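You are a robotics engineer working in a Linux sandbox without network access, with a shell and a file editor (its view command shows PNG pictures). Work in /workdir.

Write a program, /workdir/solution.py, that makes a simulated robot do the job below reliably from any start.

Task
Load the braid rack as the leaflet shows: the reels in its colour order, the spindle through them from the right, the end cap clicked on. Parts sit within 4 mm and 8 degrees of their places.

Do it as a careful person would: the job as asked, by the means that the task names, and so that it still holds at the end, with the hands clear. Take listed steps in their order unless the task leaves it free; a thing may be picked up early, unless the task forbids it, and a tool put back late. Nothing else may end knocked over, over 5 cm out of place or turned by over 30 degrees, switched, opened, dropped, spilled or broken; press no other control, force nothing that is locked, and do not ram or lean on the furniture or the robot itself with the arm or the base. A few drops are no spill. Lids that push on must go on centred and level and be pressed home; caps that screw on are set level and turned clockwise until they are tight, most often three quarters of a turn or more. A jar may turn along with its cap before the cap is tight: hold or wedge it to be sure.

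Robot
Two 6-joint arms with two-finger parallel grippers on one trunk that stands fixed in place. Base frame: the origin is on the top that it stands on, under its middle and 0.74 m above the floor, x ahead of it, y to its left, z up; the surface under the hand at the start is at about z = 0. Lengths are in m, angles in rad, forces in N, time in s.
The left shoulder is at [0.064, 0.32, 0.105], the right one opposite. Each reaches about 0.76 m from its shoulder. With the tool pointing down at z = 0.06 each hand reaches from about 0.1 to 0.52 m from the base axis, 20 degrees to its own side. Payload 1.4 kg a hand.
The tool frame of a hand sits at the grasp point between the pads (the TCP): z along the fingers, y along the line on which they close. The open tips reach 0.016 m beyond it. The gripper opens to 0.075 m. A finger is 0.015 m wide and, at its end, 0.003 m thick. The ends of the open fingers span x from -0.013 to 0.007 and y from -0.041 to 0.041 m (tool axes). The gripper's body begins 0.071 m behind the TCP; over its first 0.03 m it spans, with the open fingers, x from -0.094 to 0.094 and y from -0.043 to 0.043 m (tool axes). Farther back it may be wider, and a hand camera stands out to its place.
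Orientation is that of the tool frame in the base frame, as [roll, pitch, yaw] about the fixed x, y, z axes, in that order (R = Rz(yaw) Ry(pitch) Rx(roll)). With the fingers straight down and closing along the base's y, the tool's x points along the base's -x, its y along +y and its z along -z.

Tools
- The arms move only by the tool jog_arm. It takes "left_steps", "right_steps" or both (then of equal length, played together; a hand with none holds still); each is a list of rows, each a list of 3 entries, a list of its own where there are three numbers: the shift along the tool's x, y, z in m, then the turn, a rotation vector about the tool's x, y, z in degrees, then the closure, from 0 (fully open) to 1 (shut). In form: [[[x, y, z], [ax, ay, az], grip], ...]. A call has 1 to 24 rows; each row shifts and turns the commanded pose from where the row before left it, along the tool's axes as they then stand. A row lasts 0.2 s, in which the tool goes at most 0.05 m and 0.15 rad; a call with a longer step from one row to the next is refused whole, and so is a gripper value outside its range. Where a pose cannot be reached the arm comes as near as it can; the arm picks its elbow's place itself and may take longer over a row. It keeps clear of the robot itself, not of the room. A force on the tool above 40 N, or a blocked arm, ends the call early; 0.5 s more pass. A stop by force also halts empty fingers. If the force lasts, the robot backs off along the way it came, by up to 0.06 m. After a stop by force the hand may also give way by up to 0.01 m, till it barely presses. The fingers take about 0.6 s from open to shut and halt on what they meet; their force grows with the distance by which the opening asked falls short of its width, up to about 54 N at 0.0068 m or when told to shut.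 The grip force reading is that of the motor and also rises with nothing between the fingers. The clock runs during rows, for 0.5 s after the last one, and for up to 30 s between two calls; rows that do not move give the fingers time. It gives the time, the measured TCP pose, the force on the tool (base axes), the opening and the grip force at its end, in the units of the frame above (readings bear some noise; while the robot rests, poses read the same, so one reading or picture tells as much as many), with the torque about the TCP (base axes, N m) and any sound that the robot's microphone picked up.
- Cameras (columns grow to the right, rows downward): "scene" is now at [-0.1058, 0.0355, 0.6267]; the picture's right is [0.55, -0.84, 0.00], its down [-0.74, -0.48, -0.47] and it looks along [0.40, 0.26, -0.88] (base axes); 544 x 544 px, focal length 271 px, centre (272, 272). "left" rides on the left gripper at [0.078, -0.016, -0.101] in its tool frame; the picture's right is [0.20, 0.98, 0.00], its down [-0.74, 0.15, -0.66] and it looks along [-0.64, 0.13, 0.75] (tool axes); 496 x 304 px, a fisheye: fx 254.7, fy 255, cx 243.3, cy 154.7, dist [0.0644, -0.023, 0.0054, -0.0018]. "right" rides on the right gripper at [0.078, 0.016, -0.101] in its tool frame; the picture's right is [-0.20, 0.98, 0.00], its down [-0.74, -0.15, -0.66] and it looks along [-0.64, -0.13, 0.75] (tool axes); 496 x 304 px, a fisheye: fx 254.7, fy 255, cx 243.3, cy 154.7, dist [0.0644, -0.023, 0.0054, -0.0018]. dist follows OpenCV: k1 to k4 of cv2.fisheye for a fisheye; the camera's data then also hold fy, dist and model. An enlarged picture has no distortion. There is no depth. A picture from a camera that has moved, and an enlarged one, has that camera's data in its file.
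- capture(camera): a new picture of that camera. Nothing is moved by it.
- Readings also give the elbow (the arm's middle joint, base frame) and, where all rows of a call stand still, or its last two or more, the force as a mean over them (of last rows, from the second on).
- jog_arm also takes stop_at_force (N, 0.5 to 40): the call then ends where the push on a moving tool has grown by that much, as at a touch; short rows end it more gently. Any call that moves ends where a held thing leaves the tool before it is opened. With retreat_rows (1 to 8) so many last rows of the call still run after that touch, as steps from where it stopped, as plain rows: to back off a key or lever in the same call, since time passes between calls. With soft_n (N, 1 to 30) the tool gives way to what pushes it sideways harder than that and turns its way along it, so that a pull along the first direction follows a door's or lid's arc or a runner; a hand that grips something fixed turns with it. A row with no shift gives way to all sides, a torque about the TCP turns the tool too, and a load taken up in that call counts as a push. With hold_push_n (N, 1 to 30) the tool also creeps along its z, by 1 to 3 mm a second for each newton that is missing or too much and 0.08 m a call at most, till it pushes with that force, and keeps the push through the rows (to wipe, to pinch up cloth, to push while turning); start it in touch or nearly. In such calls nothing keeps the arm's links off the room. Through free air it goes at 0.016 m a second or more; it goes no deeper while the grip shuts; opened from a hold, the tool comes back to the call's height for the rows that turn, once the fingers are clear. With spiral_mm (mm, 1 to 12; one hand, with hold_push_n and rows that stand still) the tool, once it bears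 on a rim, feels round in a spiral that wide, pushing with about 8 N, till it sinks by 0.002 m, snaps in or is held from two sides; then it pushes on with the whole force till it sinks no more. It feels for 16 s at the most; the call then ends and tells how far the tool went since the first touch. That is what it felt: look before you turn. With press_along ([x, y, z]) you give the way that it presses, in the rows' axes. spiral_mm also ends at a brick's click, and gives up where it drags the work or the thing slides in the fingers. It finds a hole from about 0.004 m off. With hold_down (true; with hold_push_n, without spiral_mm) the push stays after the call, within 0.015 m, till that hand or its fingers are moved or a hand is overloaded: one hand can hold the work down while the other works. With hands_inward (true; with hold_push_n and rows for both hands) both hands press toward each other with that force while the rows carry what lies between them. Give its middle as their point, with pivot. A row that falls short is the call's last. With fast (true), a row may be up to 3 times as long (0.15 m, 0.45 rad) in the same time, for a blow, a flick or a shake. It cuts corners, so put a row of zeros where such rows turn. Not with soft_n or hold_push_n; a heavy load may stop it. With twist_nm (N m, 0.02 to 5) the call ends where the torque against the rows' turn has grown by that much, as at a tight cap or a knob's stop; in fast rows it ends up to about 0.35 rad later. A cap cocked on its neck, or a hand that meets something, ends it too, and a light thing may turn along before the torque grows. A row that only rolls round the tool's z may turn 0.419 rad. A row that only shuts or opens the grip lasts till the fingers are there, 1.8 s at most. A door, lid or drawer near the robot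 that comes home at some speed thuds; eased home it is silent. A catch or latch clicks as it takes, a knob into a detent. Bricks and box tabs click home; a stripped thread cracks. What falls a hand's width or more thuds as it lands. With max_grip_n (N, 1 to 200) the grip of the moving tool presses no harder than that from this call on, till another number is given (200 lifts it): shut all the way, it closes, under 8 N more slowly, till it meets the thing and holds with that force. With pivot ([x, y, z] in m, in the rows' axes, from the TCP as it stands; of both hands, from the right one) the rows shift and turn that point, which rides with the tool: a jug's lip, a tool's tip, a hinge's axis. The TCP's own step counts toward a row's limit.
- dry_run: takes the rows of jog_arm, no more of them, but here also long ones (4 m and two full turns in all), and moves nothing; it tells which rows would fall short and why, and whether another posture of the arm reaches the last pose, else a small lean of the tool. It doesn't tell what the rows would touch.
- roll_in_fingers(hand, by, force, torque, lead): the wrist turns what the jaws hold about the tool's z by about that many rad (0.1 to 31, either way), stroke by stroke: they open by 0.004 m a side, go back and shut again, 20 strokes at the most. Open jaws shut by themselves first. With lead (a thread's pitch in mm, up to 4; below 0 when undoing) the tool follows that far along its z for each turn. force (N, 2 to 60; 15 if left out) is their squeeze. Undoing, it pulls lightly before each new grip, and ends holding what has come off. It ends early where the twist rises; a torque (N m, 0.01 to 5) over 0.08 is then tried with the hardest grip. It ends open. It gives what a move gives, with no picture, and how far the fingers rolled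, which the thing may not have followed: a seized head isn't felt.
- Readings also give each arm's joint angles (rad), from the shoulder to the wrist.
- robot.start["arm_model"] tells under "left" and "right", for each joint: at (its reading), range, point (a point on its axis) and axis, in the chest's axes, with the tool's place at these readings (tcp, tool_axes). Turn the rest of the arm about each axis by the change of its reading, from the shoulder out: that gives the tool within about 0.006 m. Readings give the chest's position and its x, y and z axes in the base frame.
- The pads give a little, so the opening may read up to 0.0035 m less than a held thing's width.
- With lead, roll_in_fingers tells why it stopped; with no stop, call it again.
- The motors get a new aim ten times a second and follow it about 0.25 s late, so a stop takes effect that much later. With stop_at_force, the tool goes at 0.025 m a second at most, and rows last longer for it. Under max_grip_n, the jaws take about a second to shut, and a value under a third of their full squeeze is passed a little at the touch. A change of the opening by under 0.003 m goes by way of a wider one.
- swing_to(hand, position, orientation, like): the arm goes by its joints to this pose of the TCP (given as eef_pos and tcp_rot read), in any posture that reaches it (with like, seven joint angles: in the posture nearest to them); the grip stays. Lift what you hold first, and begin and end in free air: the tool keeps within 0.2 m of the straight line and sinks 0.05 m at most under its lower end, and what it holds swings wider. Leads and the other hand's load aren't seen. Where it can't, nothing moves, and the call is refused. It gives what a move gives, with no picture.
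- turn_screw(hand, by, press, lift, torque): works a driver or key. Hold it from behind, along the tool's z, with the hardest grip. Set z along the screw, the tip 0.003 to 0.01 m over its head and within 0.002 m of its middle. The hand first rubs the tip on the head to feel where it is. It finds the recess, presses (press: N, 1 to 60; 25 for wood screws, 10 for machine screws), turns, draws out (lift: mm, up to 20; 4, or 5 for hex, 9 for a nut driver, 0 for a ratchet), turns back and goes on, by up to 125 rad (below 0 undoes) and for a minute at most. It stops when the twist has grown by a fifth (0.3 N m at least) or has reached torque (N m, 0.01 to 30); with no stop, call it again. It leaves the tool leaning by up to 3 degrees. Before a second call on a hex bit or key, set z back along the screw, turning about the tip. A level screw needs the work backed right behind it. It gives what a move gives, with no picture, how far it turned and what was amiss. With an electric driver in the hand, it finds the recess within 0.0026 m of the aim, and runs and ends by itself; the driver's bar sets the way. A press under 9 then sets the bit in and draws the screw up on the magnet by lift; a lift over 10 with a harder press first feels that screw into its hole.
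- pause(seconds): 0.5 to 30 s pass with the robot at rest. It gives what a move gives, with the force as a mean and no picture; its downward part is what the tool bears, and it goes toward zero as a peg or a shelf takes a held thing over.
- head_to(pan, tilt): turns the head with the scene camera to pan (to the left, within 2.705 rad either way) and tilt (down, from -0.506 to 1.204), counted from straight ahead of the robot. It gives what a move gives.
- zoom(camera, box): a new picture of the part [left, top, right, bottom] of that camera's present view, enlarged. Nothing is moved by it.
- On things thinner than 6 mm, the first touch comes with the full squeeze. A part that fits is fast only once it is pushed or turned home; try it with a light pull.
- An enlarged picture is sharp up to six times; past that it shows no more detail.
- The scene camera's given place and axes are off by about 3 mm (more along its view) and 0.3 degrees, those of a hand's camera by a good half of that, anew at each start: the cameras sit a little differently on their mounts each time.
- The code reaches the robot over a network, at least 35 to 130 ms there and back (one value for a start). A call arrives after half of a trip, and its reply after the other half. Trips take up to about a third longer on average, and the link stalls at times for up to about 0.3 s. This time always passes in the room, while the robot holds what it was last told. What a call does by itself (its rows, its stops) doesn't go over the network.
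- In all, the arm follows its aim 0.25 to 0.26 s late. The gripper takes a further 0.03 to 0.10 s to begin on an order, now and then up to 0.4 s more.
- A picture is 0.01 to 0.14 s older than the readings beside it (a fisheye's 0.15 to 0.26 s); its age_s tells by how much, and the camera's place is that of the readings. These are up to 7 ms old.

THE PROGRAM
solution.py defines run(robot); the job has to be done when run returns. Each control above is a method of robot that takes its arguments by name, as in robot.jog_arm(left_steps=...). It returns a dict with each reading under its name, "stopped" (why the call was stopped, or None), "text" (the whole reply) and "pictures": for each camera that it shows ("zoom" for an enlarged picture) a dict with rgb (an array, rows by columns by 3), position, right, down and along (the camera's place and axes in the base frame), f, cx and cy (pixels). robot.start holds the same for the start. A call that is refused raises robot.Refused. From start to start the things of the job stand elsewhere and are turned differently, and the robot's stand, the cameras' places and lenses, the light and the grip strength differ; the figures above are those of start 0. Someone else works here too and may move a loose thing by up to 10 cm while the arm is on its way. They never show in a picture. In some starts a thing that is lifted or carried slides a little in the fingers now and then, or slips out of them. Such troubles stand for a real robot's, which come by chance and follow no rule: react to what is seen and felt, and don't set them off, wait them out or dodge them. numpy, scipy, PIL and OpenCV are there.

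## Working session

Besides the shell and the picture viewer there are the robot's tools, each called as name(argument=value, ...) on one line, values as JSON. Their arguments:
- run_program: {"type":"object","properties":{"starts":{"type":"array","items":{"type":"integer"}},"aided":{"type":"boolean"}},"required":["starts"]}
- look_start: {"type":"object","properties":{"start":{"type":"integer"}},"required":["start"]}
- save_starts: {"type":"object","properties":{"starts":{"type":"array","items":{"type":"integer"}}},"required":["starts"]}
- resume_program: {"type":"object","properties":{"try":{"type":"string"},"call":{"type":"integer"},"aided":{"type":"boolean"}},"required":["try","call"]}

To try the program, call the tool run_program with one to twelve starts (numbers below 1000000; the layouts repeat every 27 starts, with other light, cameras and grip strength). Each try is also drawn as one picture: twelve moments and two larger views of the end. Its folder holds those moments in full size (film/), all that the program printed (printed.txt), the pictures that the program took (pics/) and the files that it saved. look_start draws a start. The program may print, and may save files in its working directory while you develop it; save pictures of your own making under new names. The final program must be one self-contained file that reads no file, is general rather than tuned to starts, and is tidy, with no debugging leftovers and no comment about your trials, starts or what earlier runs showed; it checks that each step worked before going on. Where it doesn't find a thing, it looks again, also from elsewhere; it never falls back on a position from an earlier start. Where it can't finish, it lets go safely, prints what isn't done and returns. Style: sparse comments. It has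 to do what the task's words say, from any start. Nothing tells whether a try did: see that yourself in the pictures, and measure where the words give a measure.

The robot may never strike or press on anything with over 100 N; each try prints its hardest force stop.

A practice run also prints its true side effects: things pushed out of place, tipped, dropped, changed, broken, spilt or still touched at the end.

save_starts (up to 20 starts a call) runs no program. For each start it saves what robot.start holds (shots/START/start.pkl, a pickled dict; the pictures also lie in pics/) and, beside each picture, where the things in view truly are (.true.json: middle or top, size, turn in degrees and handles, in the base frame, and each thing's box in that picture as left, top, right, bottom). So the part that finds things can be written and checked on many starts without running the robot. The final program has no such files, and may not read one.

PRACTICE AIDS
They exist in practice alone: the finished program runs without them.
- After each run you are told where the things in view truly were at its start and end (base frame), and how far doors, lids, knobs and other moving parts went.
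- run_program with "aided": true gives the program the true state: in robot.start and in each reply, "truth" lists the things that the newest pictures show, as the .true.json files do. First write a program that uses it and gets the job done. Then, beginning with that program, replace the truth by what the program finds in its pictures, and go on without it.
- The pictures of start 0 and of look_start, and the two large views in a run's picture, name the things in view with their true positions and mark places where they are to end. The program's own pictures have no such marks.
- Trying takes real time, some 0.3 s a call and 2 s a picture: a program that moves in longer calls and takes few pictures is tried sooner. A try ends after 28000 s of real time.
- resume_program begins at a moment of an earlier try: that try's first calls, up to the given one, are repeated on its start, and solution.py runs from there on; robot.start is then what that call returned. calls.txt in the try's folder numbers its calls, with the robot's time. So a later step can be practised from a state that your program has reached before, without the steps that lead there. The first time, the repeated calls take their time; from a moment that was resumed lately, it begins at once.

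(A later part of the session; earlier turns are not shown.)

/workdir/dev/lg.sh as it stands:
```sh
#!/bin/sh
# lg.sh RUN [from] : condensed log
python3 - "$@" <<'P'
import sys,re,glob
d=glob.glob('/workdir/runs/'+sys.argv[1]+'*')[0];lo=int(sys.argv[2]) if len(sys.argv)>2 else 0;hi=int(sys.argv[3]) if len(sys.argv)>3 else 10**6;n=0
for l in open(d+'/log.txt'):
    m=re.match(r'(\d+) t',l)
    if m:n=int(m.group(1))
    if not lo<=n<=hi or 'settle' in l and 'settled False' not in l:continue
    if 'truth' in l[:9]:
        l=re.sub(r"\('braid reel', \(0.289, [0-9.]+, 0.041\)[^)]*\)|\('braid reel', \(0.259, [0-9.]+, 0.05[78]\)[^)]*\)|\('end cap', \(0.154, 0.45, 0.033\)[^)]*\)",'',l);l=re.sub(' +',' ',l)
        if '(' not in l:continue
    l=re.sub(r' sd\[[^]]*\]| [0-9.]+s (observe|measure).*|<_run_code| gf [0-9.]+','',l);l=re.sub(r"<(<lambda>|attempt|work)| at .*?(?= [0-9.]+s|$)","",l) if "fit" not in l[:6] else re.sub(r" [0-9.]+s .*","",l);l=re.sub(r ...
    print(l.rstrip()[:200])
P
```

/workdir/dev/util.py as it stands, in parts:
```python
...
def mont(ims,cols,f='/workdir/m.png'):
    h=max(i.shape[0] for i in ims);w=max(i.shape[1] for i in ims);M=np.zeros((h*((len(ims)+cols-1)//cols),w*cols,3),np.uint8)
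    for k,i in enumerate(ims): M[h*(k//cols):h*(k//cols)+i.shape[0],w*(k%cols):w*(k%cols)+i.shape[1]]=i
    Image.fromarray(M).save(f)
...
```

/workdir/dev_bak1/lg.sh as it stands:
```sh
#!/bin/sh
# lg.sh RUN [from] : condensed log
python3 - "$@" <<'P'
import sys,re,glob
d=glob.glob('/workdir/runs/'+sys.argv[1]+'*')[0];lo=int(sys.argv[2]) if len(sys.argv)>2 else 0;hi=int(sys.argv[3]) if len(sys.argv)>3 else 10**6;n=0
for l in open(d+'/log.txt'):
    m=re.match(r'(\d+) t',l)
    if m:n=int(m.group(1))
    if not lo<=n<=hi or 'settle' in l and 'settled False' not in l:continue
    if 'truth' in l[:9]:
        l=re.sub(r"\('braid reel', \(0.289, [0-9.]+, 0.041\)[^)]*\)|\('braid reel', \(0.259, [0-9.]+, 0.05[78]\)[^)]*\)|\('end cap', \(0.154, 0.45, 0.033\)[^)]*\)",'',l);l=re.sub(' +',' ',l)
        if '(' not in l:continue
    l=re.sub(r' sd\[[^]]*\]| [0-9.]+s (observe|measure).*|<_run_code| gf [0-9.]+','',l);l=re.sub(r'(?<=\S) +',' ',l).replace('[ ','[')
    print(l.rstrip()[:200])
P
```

```bash
cd /workdir; dev/lg.sh 022_start100 181 400
```

```text
181 t318.4 l travel<park tcp[260.9 494.8 140.4] lag[-2.4 0. -3.8][-0.2 -0.5 -0.8] F[-0.7 -2. -1.2] gap 74.7
##### checkpoint spindle call 181
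  fit110 spindle call183 share 0.71 sup 114 chi 1 d[-2. -1.2 1.9 0.5 0. -1.8] at [154.4 22.7 37.2] ax[0.2 0.5]
  fit111 spindle call183 share 0.71 sup 114 chi 0 d[-0.1 0. 0.1 -0. -0. -0. ] at [154.4 22.7 37.3] ax[0.2 0.4]
184 t324.3 r travel<pick<thread_spindle tcp[156.4 -87.4 109.9] lag[-0.2 3.3 4.3][1. 0.5 -0.3] F[1.4 1.8 0.8] gap 74.8
  fit112 spindle call185 share 0.77 sup 128 chi 5 d[0.6 -2.5 5.7 -2.9 -0. 3. ] at [155. 20.2 43. ] ax[3.2 -2.4]
  fit113 spindle call185 share 0.78 sup 129 chi 0 d[-0. -0.1 0.1 -0. 0. -0. ] at [155. 20.1 43. ] ax[3.2 -2.5]
186 t328.5 r move<pick<thread_spindle tcp[158.8 -88.8 73. ] lag[1.3 3.5 2.2][0.6 -0.3 0.8] F[0.4 0.7 0.8] gap 74.8
  fit114 spindle call189 share 0.82 sup 134 chi 0 d[0.7 0. -0.2 -0. -0. -0.4] at [155.7 20.1 42.8] ax[2.8 -2.5]
190 t332.9 r move<pick<thread_spindle tcp[159.9 -86.8 50.5] lag[1. 1.7 -0.7][0.3 -0.1 -0.3] F[-0.1 1.6 0.9] gap 74.8
193 t336.4 r set_grip<pick<thread_spindle tcp[159.8 -84.9 49.1] lag[2. 1.8 1. ][0.4 -0. -0.5] F[-0.1 0.9 -0.6] gap 22.8 {'max_grip_n': 200}
194 t338.0 r move<pick<thread_spindle tcp[160.9 -84.1 122. ] lag[-0.2 -0.2 2.8][-0.1 0.1 -0.2] F[0. -0.3 -2.3] gap 22.8
195 t339.4 r travel<thread_spindle tcp[254.4 -81.2 97.8] lag[2.5 3.2 4.3][1.4 -0.4 1. ] F[-1.4 -1.6 -0.9] gap 22.8
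  fit115 spindle call196 share 0.76 sup 79 chi 0 d[-2.2 1.6 0.4 0.2 0. 0.7] at [256.2 25.5 92.6] ax[-0.8 -1.9]
  fit116 rack call196 share 0.47 sup 15 chi 3 d[-11.9 1.5 0.6 0.2 0.5 0.8] at [246.9 249.3 13.9] ax[0.7 0.1]
197 t344.9 r move<bring<approach<thread_spindle tcp[255.6 -78. 62.5] lag[2.7 3.6 -0.1][1.2 -0.2 0.4] F[-0.3 -0.1 1. ] gap 22.8
  fit117 spindle call199 share 0.74 sup 77 chi 0 d[0.1 -0. -0.3 -0.2 -0. -0.1] at [259.2 32.5 59.4] ax[-0.6 -0.4]
  fit118 rack call199 share 0.67 sup 47 chi 4 d[-8.3 2.5 1.8 0.5 0.4 0.2] at [250.6 250.3 15.1] ax[0.1 0.4]
200 t349.0 r slide<approach<thread_spindle tcp[263.4 -67.1 59.7] lag[0.7 3.7 2.4][1.2 -0.2 0.1] F[-1. 0.1 -0.8] gap 22.8
201 t350.0 r slide<approach<thread_spindle tcp[260.8 -61.9 60.5] lag[1.2 3.7 2.2][1. -0.1 -0.5] F[-0.5 -0.8 -0.3] gap 22.8
  fit119 spindle call202 share 0.71 sup 74 chi 0 d[-0. 0. -0. -0. -0. 0.] at [259.5 45. 58.6] ax[0.9 -0.2]
  fit120 rack call202 share 0.68 sup 61 chi 2 d[-3.1 1.2 -0.3 0. -0.1 0.3] at [255.7 249.1 13. ] ax[0.2 -0.1]
  fit121 spindle call203 share 0.70 sup 73 chi 0 d[0. -0. -0.1 -0. -0. -0. ] at [261.4 43.8 58.9] ax[0.5 -0.3]
  fit122 rack call203 share 0.68 sup 68 chi 0 d[0.1 0.4 -0.2 -0. -0.1 -0. ] at [258.9 248.3 13.1] ax[-0.1 -0.1]
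  fit123 rack call204 share 0.44 sup 187 chi 3 d[-2. 4.8 0.1 0. 0. -0.2] at [256.9 252.7 13.4] ax[-0.3 -0.1]
205 t355.3 r nudge<line_up<approach<thread_spindle tcp[262.1 -63.2 61.3] lag[0.3 3.5 2.6][1.1 -0.2 -0.3] F[0.2 -0.5 -1.6] gap 22.8
206 t356.3 r nudge<line_up<approach<thread_spindle tcp[260.4 -61.8 62. ] lag[0.8 2.4 2.5][1.1 -0.3 -0.3] F[0.5 0.7 -1.5] gap 22.8
  fit124 spindle call207 share 0.72 sup 76 chi 0 d[0. -0.1 -0.1 -0.1 -0. -0. ] at [259.3 44.9 60.3] ax[0.7 -0.2]
  fit125 rack call207 share 0.65 sup 67 chi 1 d[-0.8 0.8 0.7 0. -0.1 0.1] at [258. 248.6 14.1] ax[-0. -0.1]
  fit126 rack call208 share 0.43 sup 184 chi 6 d[-2.1 7.1 0.1 -0. 0. -0.1] at [256.7 254.9 13.4] ax[-0.2 -0.1]
209 t360.1 r slide<thread_spindle tcp[258.5 -56.8 61.6] lag[2.4 2.1 2.3][0.8 -0.4 -0.4] F[-0.1 -0.3 -0.3] gap 22.8
210 t361.1 r slide<thread_spindle tcp[257.4 -55. 59.7] lag[3.3 5.3 4.3][1.3 -0.4 -0.4] F[-0.9 -4.2 -0.6] gap 22.8
211 t362.1 r slide<thread_spindle tcp[257.5 -50.8 59.6] lag[3.2 6. 4.1][1.6 -0.3 -0.3] F[-1. -3.9 -1.4] gap 22.8
212 t363.1 r slide<thread_spindle tcp[259.3 -45.7 59.8] lag[1.4 4.9 3.5][1.3 -0.3 -0.2] F[-1.4 -0.9 -0.6] gap 22.8
213 t364.3 r slide<thread_spindle tcp[258.6 -36.1 59.7] lag[1.8 5.1 3.8][1.4 -0.6 -0.3] F[-0.7 -2.4 -1.8] gap 22.8
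214 t365.5 r slide<thread_spindle tcp[257.4 -26.7 60.2] lag[3. 5.5 3.3][1.2 -0.7 -0.3] F[-1.5 -1.1 -1.3] gap 22.8
  fit127 spindle call215 share 0.72 sup 68 chi 0 d[-0.3 0.1 0.4 0.3 0. 0.2] at [257.1 80.2 58.8] ax[0.3 0.1]
  fit128 rack call215 share 0.59 sup 54 chi 1 d[-2.2 0.8 0.1 0. -0.1 0.3] at [256.6 248.6 13.4] ax[0.2 -0.1]
216 t368.0 r slide<thread_spindle tcp[258.8 -16.5 61.2] lag[2.6 4.5 2.1][1.1 -0.7 -0.3] F[-0.1 -1.6 -1.2] gap 22.8
217 t369.2 r slide<thread_spindle tcp[259.6 -6.4 60. ] lag[1.8 4.3 2.8][1. -0.7 -0.4] F[-0.9 -1.9 -0.8] gap 22.8
218 t370.4 r slide<thread_spindle tcp[259.3 4.2 60.4] lag[1.7 3.5 2.4][0.9 -0.5 -0.4] F[0.1 -1.7 -1.2] gap 22.8
  fit129 spindle call219 share 0.69 sup 61 chi 0 d[0. 0.1 -0.4 -0.2 -0. 0. ] at [259.6 111.2 58.2] ax[0. -0.3]
  fit130 rack call219 share 0.60 sup 47 chi 0 d[1. -0.4 -0.5 -0.1 -0.2 -0. ] at [259.8 247.5 12.8] ax[-0.1 -0.2]
220 t373.3 r slide<thread_spindle tcp[258.8 14.6 59.4] lag[1.5 3.3 3.2][0.9 -0.6 -0.3] F[0.1 -1.3 -1. ] gap 22.8
221 t374.5 r slide<thread_spindle tcp[258.9 23.4 60. ] lag[1.3 4.3 3. ][0.9 -0.4 -0.2] F[-0.6 -1.6 -1.2] gap 22.8
222 t375.7 r slide<thread_spindle tcp[259.2 33.5 59.6] lag[1. 4. 3.4][0.9 -0.3 -0.1] F[-0.6 -2.2 -1.1] gap 22.8
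  fit131 spindle call223 share 0.72 sup 59 chi 0 d[0. 0. -0.1 -0.1 0. -0. ] at [259.9 140.4 57.4] ax[-0.2 -0.4]
  fit132 rack call223 share 0.52 sup 38 chi 0 d[0.9 -0.5 -0.6 -0.1 -0.1 -0. ] at [259.7 247.3 12.7] ax[-0.1 -0.2]
224 t378.8 r slide<thread_spindle tcp[258.8 42.8 60.3] lag[0.8 4.9 2.9][0.9 0. -0. ] F[0.5 -1.3 -1.4] gap 22.7
225 t379.9 r slide<thread_spindle tcp[259.1 53.5 59.9] lag[0.5 4. 3.1][0.8 0.4 0.1] F[-1.1 -1.4 -0.6] gap 22.7
226 t381.1 r slide<thread_spindle tcp[260.4 63.8 60.3] lag[-0.3 4. 2.9][0.6 0.4 0.1] F[-0.6 -2. -1.5] gap 22.7
  fit133 spindle call227 share 0.69 sup 47 chi 0 d[0.1 0. -0.3 -0.2 0. -0.1] at [261.2 170.8 58.9] ax[-0.2 0. ]
  fit134 rack call227 share 0.49 sup 33 chi 3 d[4.6 -1.1 -0.8 -0.2 -0.1 -0.3] at [263.4 246.7 12.6] ax[-0.4 -0.3]
228 t383.8 r slide<thread_spindle tcp[257.6 76.3 60.8] lag[-0.4 2.6 2.4][0.3 0.2 -0.1] F[-0.4 -1.4 -1.2] gap 22.7
229 t385.0 r slide<thread_spindle tcp[258.1 85.9 60.9] lag[-0.6 2.6 1.9][0.2 0.2 -0.2] F[-0.9 -2.5 -0.8] gap 22.7
230 t386.2 r slide<thread_spindle tcp[258.5 95.1 61.8] lag[-0.5 3.1 0.6][0.5 0.4 0. ] F[0.5 -2.2 -1.2] gap 22.7
  fit135 spindle call231 share 0.58 sup 32 chi 0 d[0.1 -0.2 -0.6 -0.3 -0. -0.1] at [259.4 201.9 59.1] ax[-0.3 -0.7]
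  fit136 spindle call231 share 0.61 sup 35 chi 0 d[0.8 -0.6 -1.5 -1. -0. -0.5] at [260. 201.4 58.2] ax[-0.7 -1.3]
  fit137 rack call231 share 0.47 sup 54 chi 1 d[2.1 0.4 0.4 0.1 -0.2 -0. ] at [260.9 248.2 13.7] ax[-0.1 -0. ]
232 t391.2 r slide<thread_spindle tcp[257.1 102.4 60.8] lag[-0.5 4.3 0.9][0.9 0.1 0.2] F[0.5 -2.7 -1.2] gap 22.7
233 t392.2 r slide<thread_spindle tcp[257.4 106.1 60. ] lag[-0.6 4.5 1.6][0.8 0.1 0.3] F[0.1 -3. -1.1] gap 22.7
234 t393.2 r slide<thread_spindle tcp[257.9 111.2 60.8] lag[-1. 3.4 0.5][0.5 0.2 0.2] F[0.2 -1.4 -1.7] gap 22.7
235 t394.2 r slide<thread_spindle tcp[258. 115.8 59.7] lag[-1. 2.7 1.3][0.6 0.4 0.3] F[0. -2.3 -2. ] gap 22.7
236 t395.4 r slide<thread_spindle tcp[258.4 122.5 59.7] lag[-1.3 2.8 1.3][0.6 0.4 0.3] F[-0.6 -3.9 -1.4] gap 22.7
237 t396.6 r slide<thread_spindle tcp[259.1 129.2 60.8] lag[-1.9 3.1 0.4][0.6 0.5 0.3] F[0.7 -2.7 -1.4] gap 22.7
  fit138 spindle call238 share 0.57 sup 31 chi 0 d[0. 0. -0.1 -0.1 0. -0. ] at [259.7 235.6 58.8] ax[-0.2 -0.4]
  fit139 spindle call238 share 0.57 sup 31 chi 0 d[0.1 0. -0.2 -0.1 0. -0. ] at [259.7 235.6 58.7] ax[-0.3 -0.4]
  fit140 rack call238 share 0.41 sup 57 chi 2 d[2.1 2.3 0.7 0.3 -0.1 -0.1] at [261. 250.2 14.1] ax[-0.2 0.2]
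239 t401.9 r slide<thread_spindle tcp[257.7 133.8 60. ] lag[-2. 3.5 0.9][0.7 0.3 0.2] F[0.4 -2.9 -0.8] gap 22.7
240 t402.9 r slide<thread_spindle tcp[257.8 135.3 59.1] lag[-2.1 4.9 1.7][0.8 0.4 0.3] F[0.8 -3.4 -0.7] gap 22.7
  fit141 spindle call241 share 0.59 sup 32 chi 0 d[-0. 0.2 -0.4 -0.2 0. 0. ] at [258.3 241.8 56.3] ax[-0.2 -0.8]
  fit142 spindle call241 share 0.59 sup 33 chi 0 d[-0. 0.2 -0.6 -0.3 0. 0. ] at [258.3 241.9 56.2] ax[-0.2 -0.9]
  fit143 rack call241 share 0.42 sup 65 chi 0 d[0.7 0.2 -0.4 -0. -0. -0.1] at [259.5 248. 13. ] ax[-0.2 -0.1]
##### checkpoint cap call 241
242 t408.5 l travel<pick<fit_cap tcp[153.7 443.5 114.5] lag[-0.5 0.1 -0.8][0.2 -0.5 -0.7] F[0.2 -0.3 0.1] gap 74.7
  fit144 cap call243 share 0.74 sup 82 chi 0 d[2. 0.8 0.3 0.9 -0. 0.6] at [154.9 442.7 31.4] ax[3.3 -0.4]
  fit145 cap call243 share 0.68 sup 76 chi 0 d[0.1 -0.4 1.2 -0. -0. -0. ] at [155.1 442.4 32.7] ax[3.3 -0.4]
244 t412.3 l move<pick<fit_cap tcp[154.5 443.6 72. ] lag[-0. -0.7 -1.3][-0. -0.3 0.4] F[-0.4 0.9 0. ] gap 74.7
  fit146 cap call246 share 0.66 sup 73 chi 1 d[-1.6 -0.1 0.4 -0.3 -0. -0.1] at [153.5 442.2 33.1] ax[3.1 -0.7]
247 t415.5 l move<pick<fit_cap tcp[154.3 443.8 47.8] lag[-0.5 -0.6 -1.9][0.2 -0.2 0.1] F[-0.6 -0.1 0.1] gap 74.7
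249 t417.9 l set_grip<pick<fit_cap tcp[153.7 443. 44.7] lag[-0.1 -0.3 -0.2][0.1 -0.4 0.2] F[0.6 -0.1 -0.6] gap 22.7 {'max_grip_n': 200}
250 t419.6 l move<pick<fit_cap tcp[155.5 445.5 118.2] lag[-2.3 -1.4 2.3][-0.1 0. -0.4] F[-0.1 -0.8 -0.8] gap 22.7
251 t421.4 l travel<fit_cap tcp[256.2 381.6 109.3] lag[1.6 -0.9 1.7][-0.3 -0.3 0.7] F[-0.5 -0.5 -0.5] gap 22.7
  fit147 cap call252 share 0.67 sup 56 chi 0 d[-0. 1.3 -0.8 0.6 0. -0.1] at [255.8 382.2 96.8] ax[-1. 0.7]
  fit148 rack call252 share 0.71 sup 91 chi 5 d[8.4 9.6 2.6 1.3 -1.5 -0.1] at [267.3 257.4 15.9] ax[-0.1 1.2]
253 t426.0 l move<bring<approach<fit_cap tcp[259.2 381.6 72.7] lag[0.6 -2.2 -0.6][-0.5 -0.4 0.3] F[0.1 -0.5 1. ] gap 22.7
  fit149 cap call255 share 0.60 sup 49 chi 0 d[0. 0.1 -0.2 0. 0. 0.1] at [258.7 380.6 58.9] ax[-0.2 -0.2]
  fit150 cap call255 share 0.60 sup 49 chi 0 d[-0.1 0.3 -0.6 0.1 0. 0.1] at [258.6 380.8 58.6] ax[-0.1 -0.1]
  fit151 rack call255 share 0.71 sup 64 chi 2 d[0.1 0.7 1. 0.1 -0.1 -0.3] at [258.9 248.6 14.4] ax[-0.4 -0. ]
256 t431.6 l slide<approach<fit_cap tcp[259.9 370.4 71.4] lag[-0.4 -2.3 -0.4][-0.1 -0.5 0.4] F[0.7 1.7 0.4] gap 22.7
257 t432.6 l slide<approach<fit_cap tcp[259.6 366.7 71.8] lag[-0.2 -1.7 -0.5][-0.1 -0.5 0.1] F[1.5 1.5 0.4] gap 22.7
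  fit152 cap call258 share 0.56 sup 46 chi 0 d[0. 0.1 -0. -0. 0. 0.1] at [259.3 367.5 58.7] ax[0.3 -0.1]
  fit153 cap call258 share 0.56 sup 46 chi 0 d[0. 0.1 -0.1 -0. 0. 0.3] at [259.3 367.6 58.6] ax[0.5 -0.1]
  fit154 rack call258 share 0.76 sup 69 chi 1 d[-0.1 -0.2 0.2 -0.1 0.1 -0.3] at [258.7 247.7 13.5] ax[-0.4 -0.2]
  fit155 cap call259 share 0.56 sup 45 chi 0 d[-0. 0. 0. 0. 0. 0.] at [258.8 367.7 58.6] ax[0.7 0. ]
  fit156 cap call259 share 0.56 sup 45 chi 0 d[-0. -0. 0. 0.1 0. 0.1] at [258.8 367.7 58.6] ax[0.8 0.1]
  fit157 rack call259 share 0.77 sup 72 chi 1 d[-0.1 0.1 0.1 -0. 0.1 -0.1] at [258.8 247.9 13.4] ax[-0.2 -0.1]
  fit158 rack call260 share 0.34 sup 112 chi 0 d[-0.3 -0.1 -0. 0. -0. 0.1] at [258.5 247.7 13.3] ax[-0. -0.1]
261 t439.4 l slide<fit_cap tcp[258.2 362.2 71.5] lag[0.7 -1.9 -0.2][-0.1 -0.5 0.2] F[1.3 0.9 -0.1] gap 22.7
262 t440.5 l slide<fit_cap tcp[258.2 357.2 71.1] lag[0.8 -1.7 0.3][-0.2 -0.5 0.2] F[0.2 1.4 -0.8] gap 22.7
263 t441.5 l slide<fit_cap tcp[259.9 354.5 70.6] lag[-0.3 -4.7 1. ][-1. -0.1 0.4] F[0.6 1.9 0.2] gap 22.7
264 t442.5 l slide<fit_cap tcp[259.7 351. 69.7] lag[-0.2 -4.7 2. ][-1.2 -0.5 0.7] F[0. 2.4 -1.1] gap 22.7
265 t443.5 l slide<fit_cap tcp[259.8 350.9 69.7] lag[-0.1 -3.9 2. ][-1.2 -0.5 0.5] F[0.1 0.6 -0.9] gap 22.7
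266 both l [263.6 361.4 79. ] [-175.9 -7.2 -94.7] F[0.7 3.9 -1.3] r [241.7 160. 71.2] [-174.2 38.4 -91.4] F[0.6 -5.5 -1.6]
267 both l [263.1 361. 78.8] [-175.8 -7.4 -94.5] F[1.4 6.1 1.5] r [241.8 160.6 72. ] [-174.1 38.5 -91.4] F[-1.4 -6.5 -1.2]
268 both l [263.5 360.2 79. ] [-175.8 -7.6 -94.6] F[-0.6 11.5 1. ] r [241.2 161.4 72.4] [-174.1 38.6 -91.4] F[1.2 -8.3 -0.4]
  !! 269 None ['heard: snap']
269 both l [264. 358.9 78.6] [-175.8 -7.6 -95.1] F[-2.3 10.6 -1.5] r [240.9 161.7 72.5] [-174.2 38.8 -91.7] F[2.3 -10.6 -1. ]
270 both l [264.6 362.7 79.2] [-175.5 -6.9 -94.8] F[-1.3 -0.7 -2.3] r [242.2 159.6 70.9] [-174.3 38.4 -91.7] F[0.3 -1.7 -1.2]
271 both l [264.1 364.6 79.4] [-175.7 -6.7 -94.7] F[-1.9 -3.6 -4.4] r [242.3 159.1 70.9] [-174.3 38.2 -91.7] F[-0.4 0.1 -2.2]
272 both l [263.8 364.8 79.2] [-175.6 -6.4 -94.9] F[1. -1. -3.1] r [243.6 158. 70.7] [-174.1 38.1 -91.7] F[1.6 4.8 -1.1]
273 both l [263.8 362.2 79.1] [-175.6 -6.9 -95. ] F[0.5 0. -2.4] r [241.6 159. 71.4] [-174.2 38. -91.5] F[1.2 1.2 -0.4]
274 t455.9 l set_grip<release tcp[259.2 349.7 70.8] lag[0.6 -1.4 0.5][-0.3 -0.2 0.3] F[0.1 0.7 -0.6] gap 48.8
275 t457.5 l move<release tcp[261.4 351.1 132.8] lag[-2.1 -1.4 0.6][-0.3 0.4 -0.2] F[0.1 -1. -0.1] gap 48.8
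276 t459.6 l travel<park tcp[257.8 491.6 137.5] lag[1.9 2.6 -0.2][0.6 0.5 -0.8] F[-0.8 -1. -0.8] gap 74.6
277 t460.8 r set_grip<release tcp[257.6 139.7 60.9] lag[-1.3 1. 0.4][0.2 0.2 0.4] F[1. 1.8 0.7] gap 49.1
278 t462.4 r move<release tcp[259.4 140.8 131. ] lag[-1.4 -0.9 2.2][-0.3 0.2 -0.1] F[-0.1 -0.5 -0.4] gap 49.1
279 t465.2 r travel<park tcp[256.8 -128.5 136.7] lag[0. -5.5 0.7][-0.6 -0.3 0.4] F[0.5 1.8 0.3] gap 75.0
```

View /workdir/runs/022_start100/film.png

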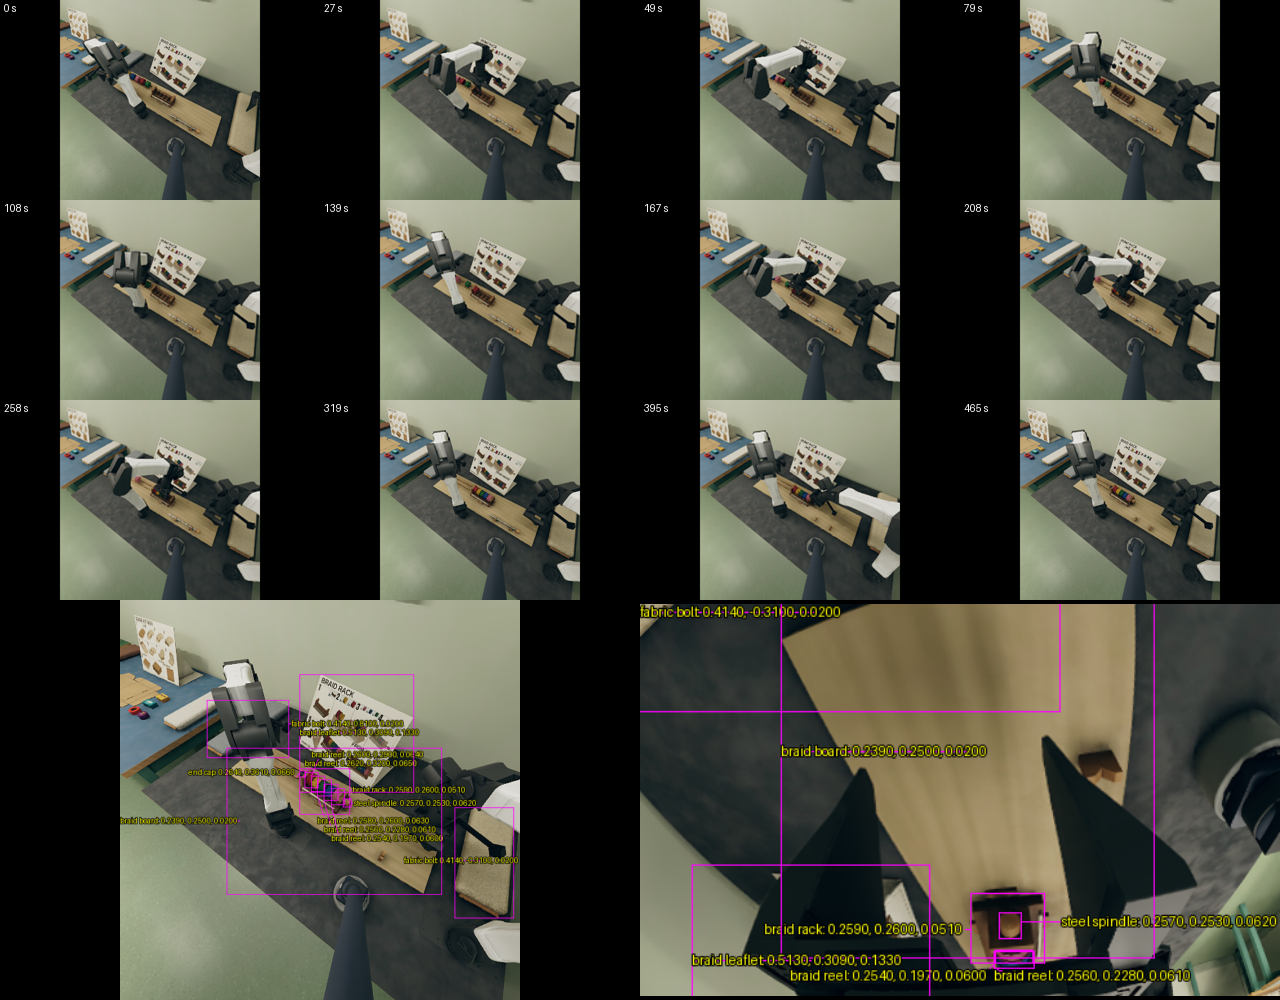

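```bash
cd /workdir; ls runs/022_start100/film; python3 - <<'P'
exec(open('dev/util.py').read())
d='runs/022_start100/'
ims=[np.array(Image.open(f).convert('RGB')) for f in [glob.glob(d+f'fit{n}_*.jpg')[0] for n in (123,126,143,157,158)]]
fs=sorted(glob.glob(d+'film/*'))
print(fs)
e=np.array(Image.open(fs[-1]).convert('RGB'));print(e.shape)
ims=[cv2.resize(i,(600,600)) for i in ims]
mont(ims,3)
P
```

```text
00_0s.png
01_27s.png
02_49s.png
03_79s.png
04_108s.png
05_139s.png
06_167s.png
07_208s.png
08_258s.png
09_319s.png
10_395s.png
11_465s.png
['runs/022_start100/film/00_0s.png', 'runs/022_start100/film/01_27s.png', 'runs/022_start100/film/02_49s.png', 'runs/022_start100/film/03_79s.png', 'runs/022_start100/film/04_108s.png', 'runs/022_start100/film/05_139s.png', 'runs/022_start100/film/06_167s.png', 'runs/022_start100/film/07_208s.png', 'runs/022_start100/film/08_258s.png', 'runs/022_start100/film/09_319s.png', 'runs/022_start100/film/10_395s.png', 'runs/022_start100/film/11_465s.png']
(400, 640, 3)
```

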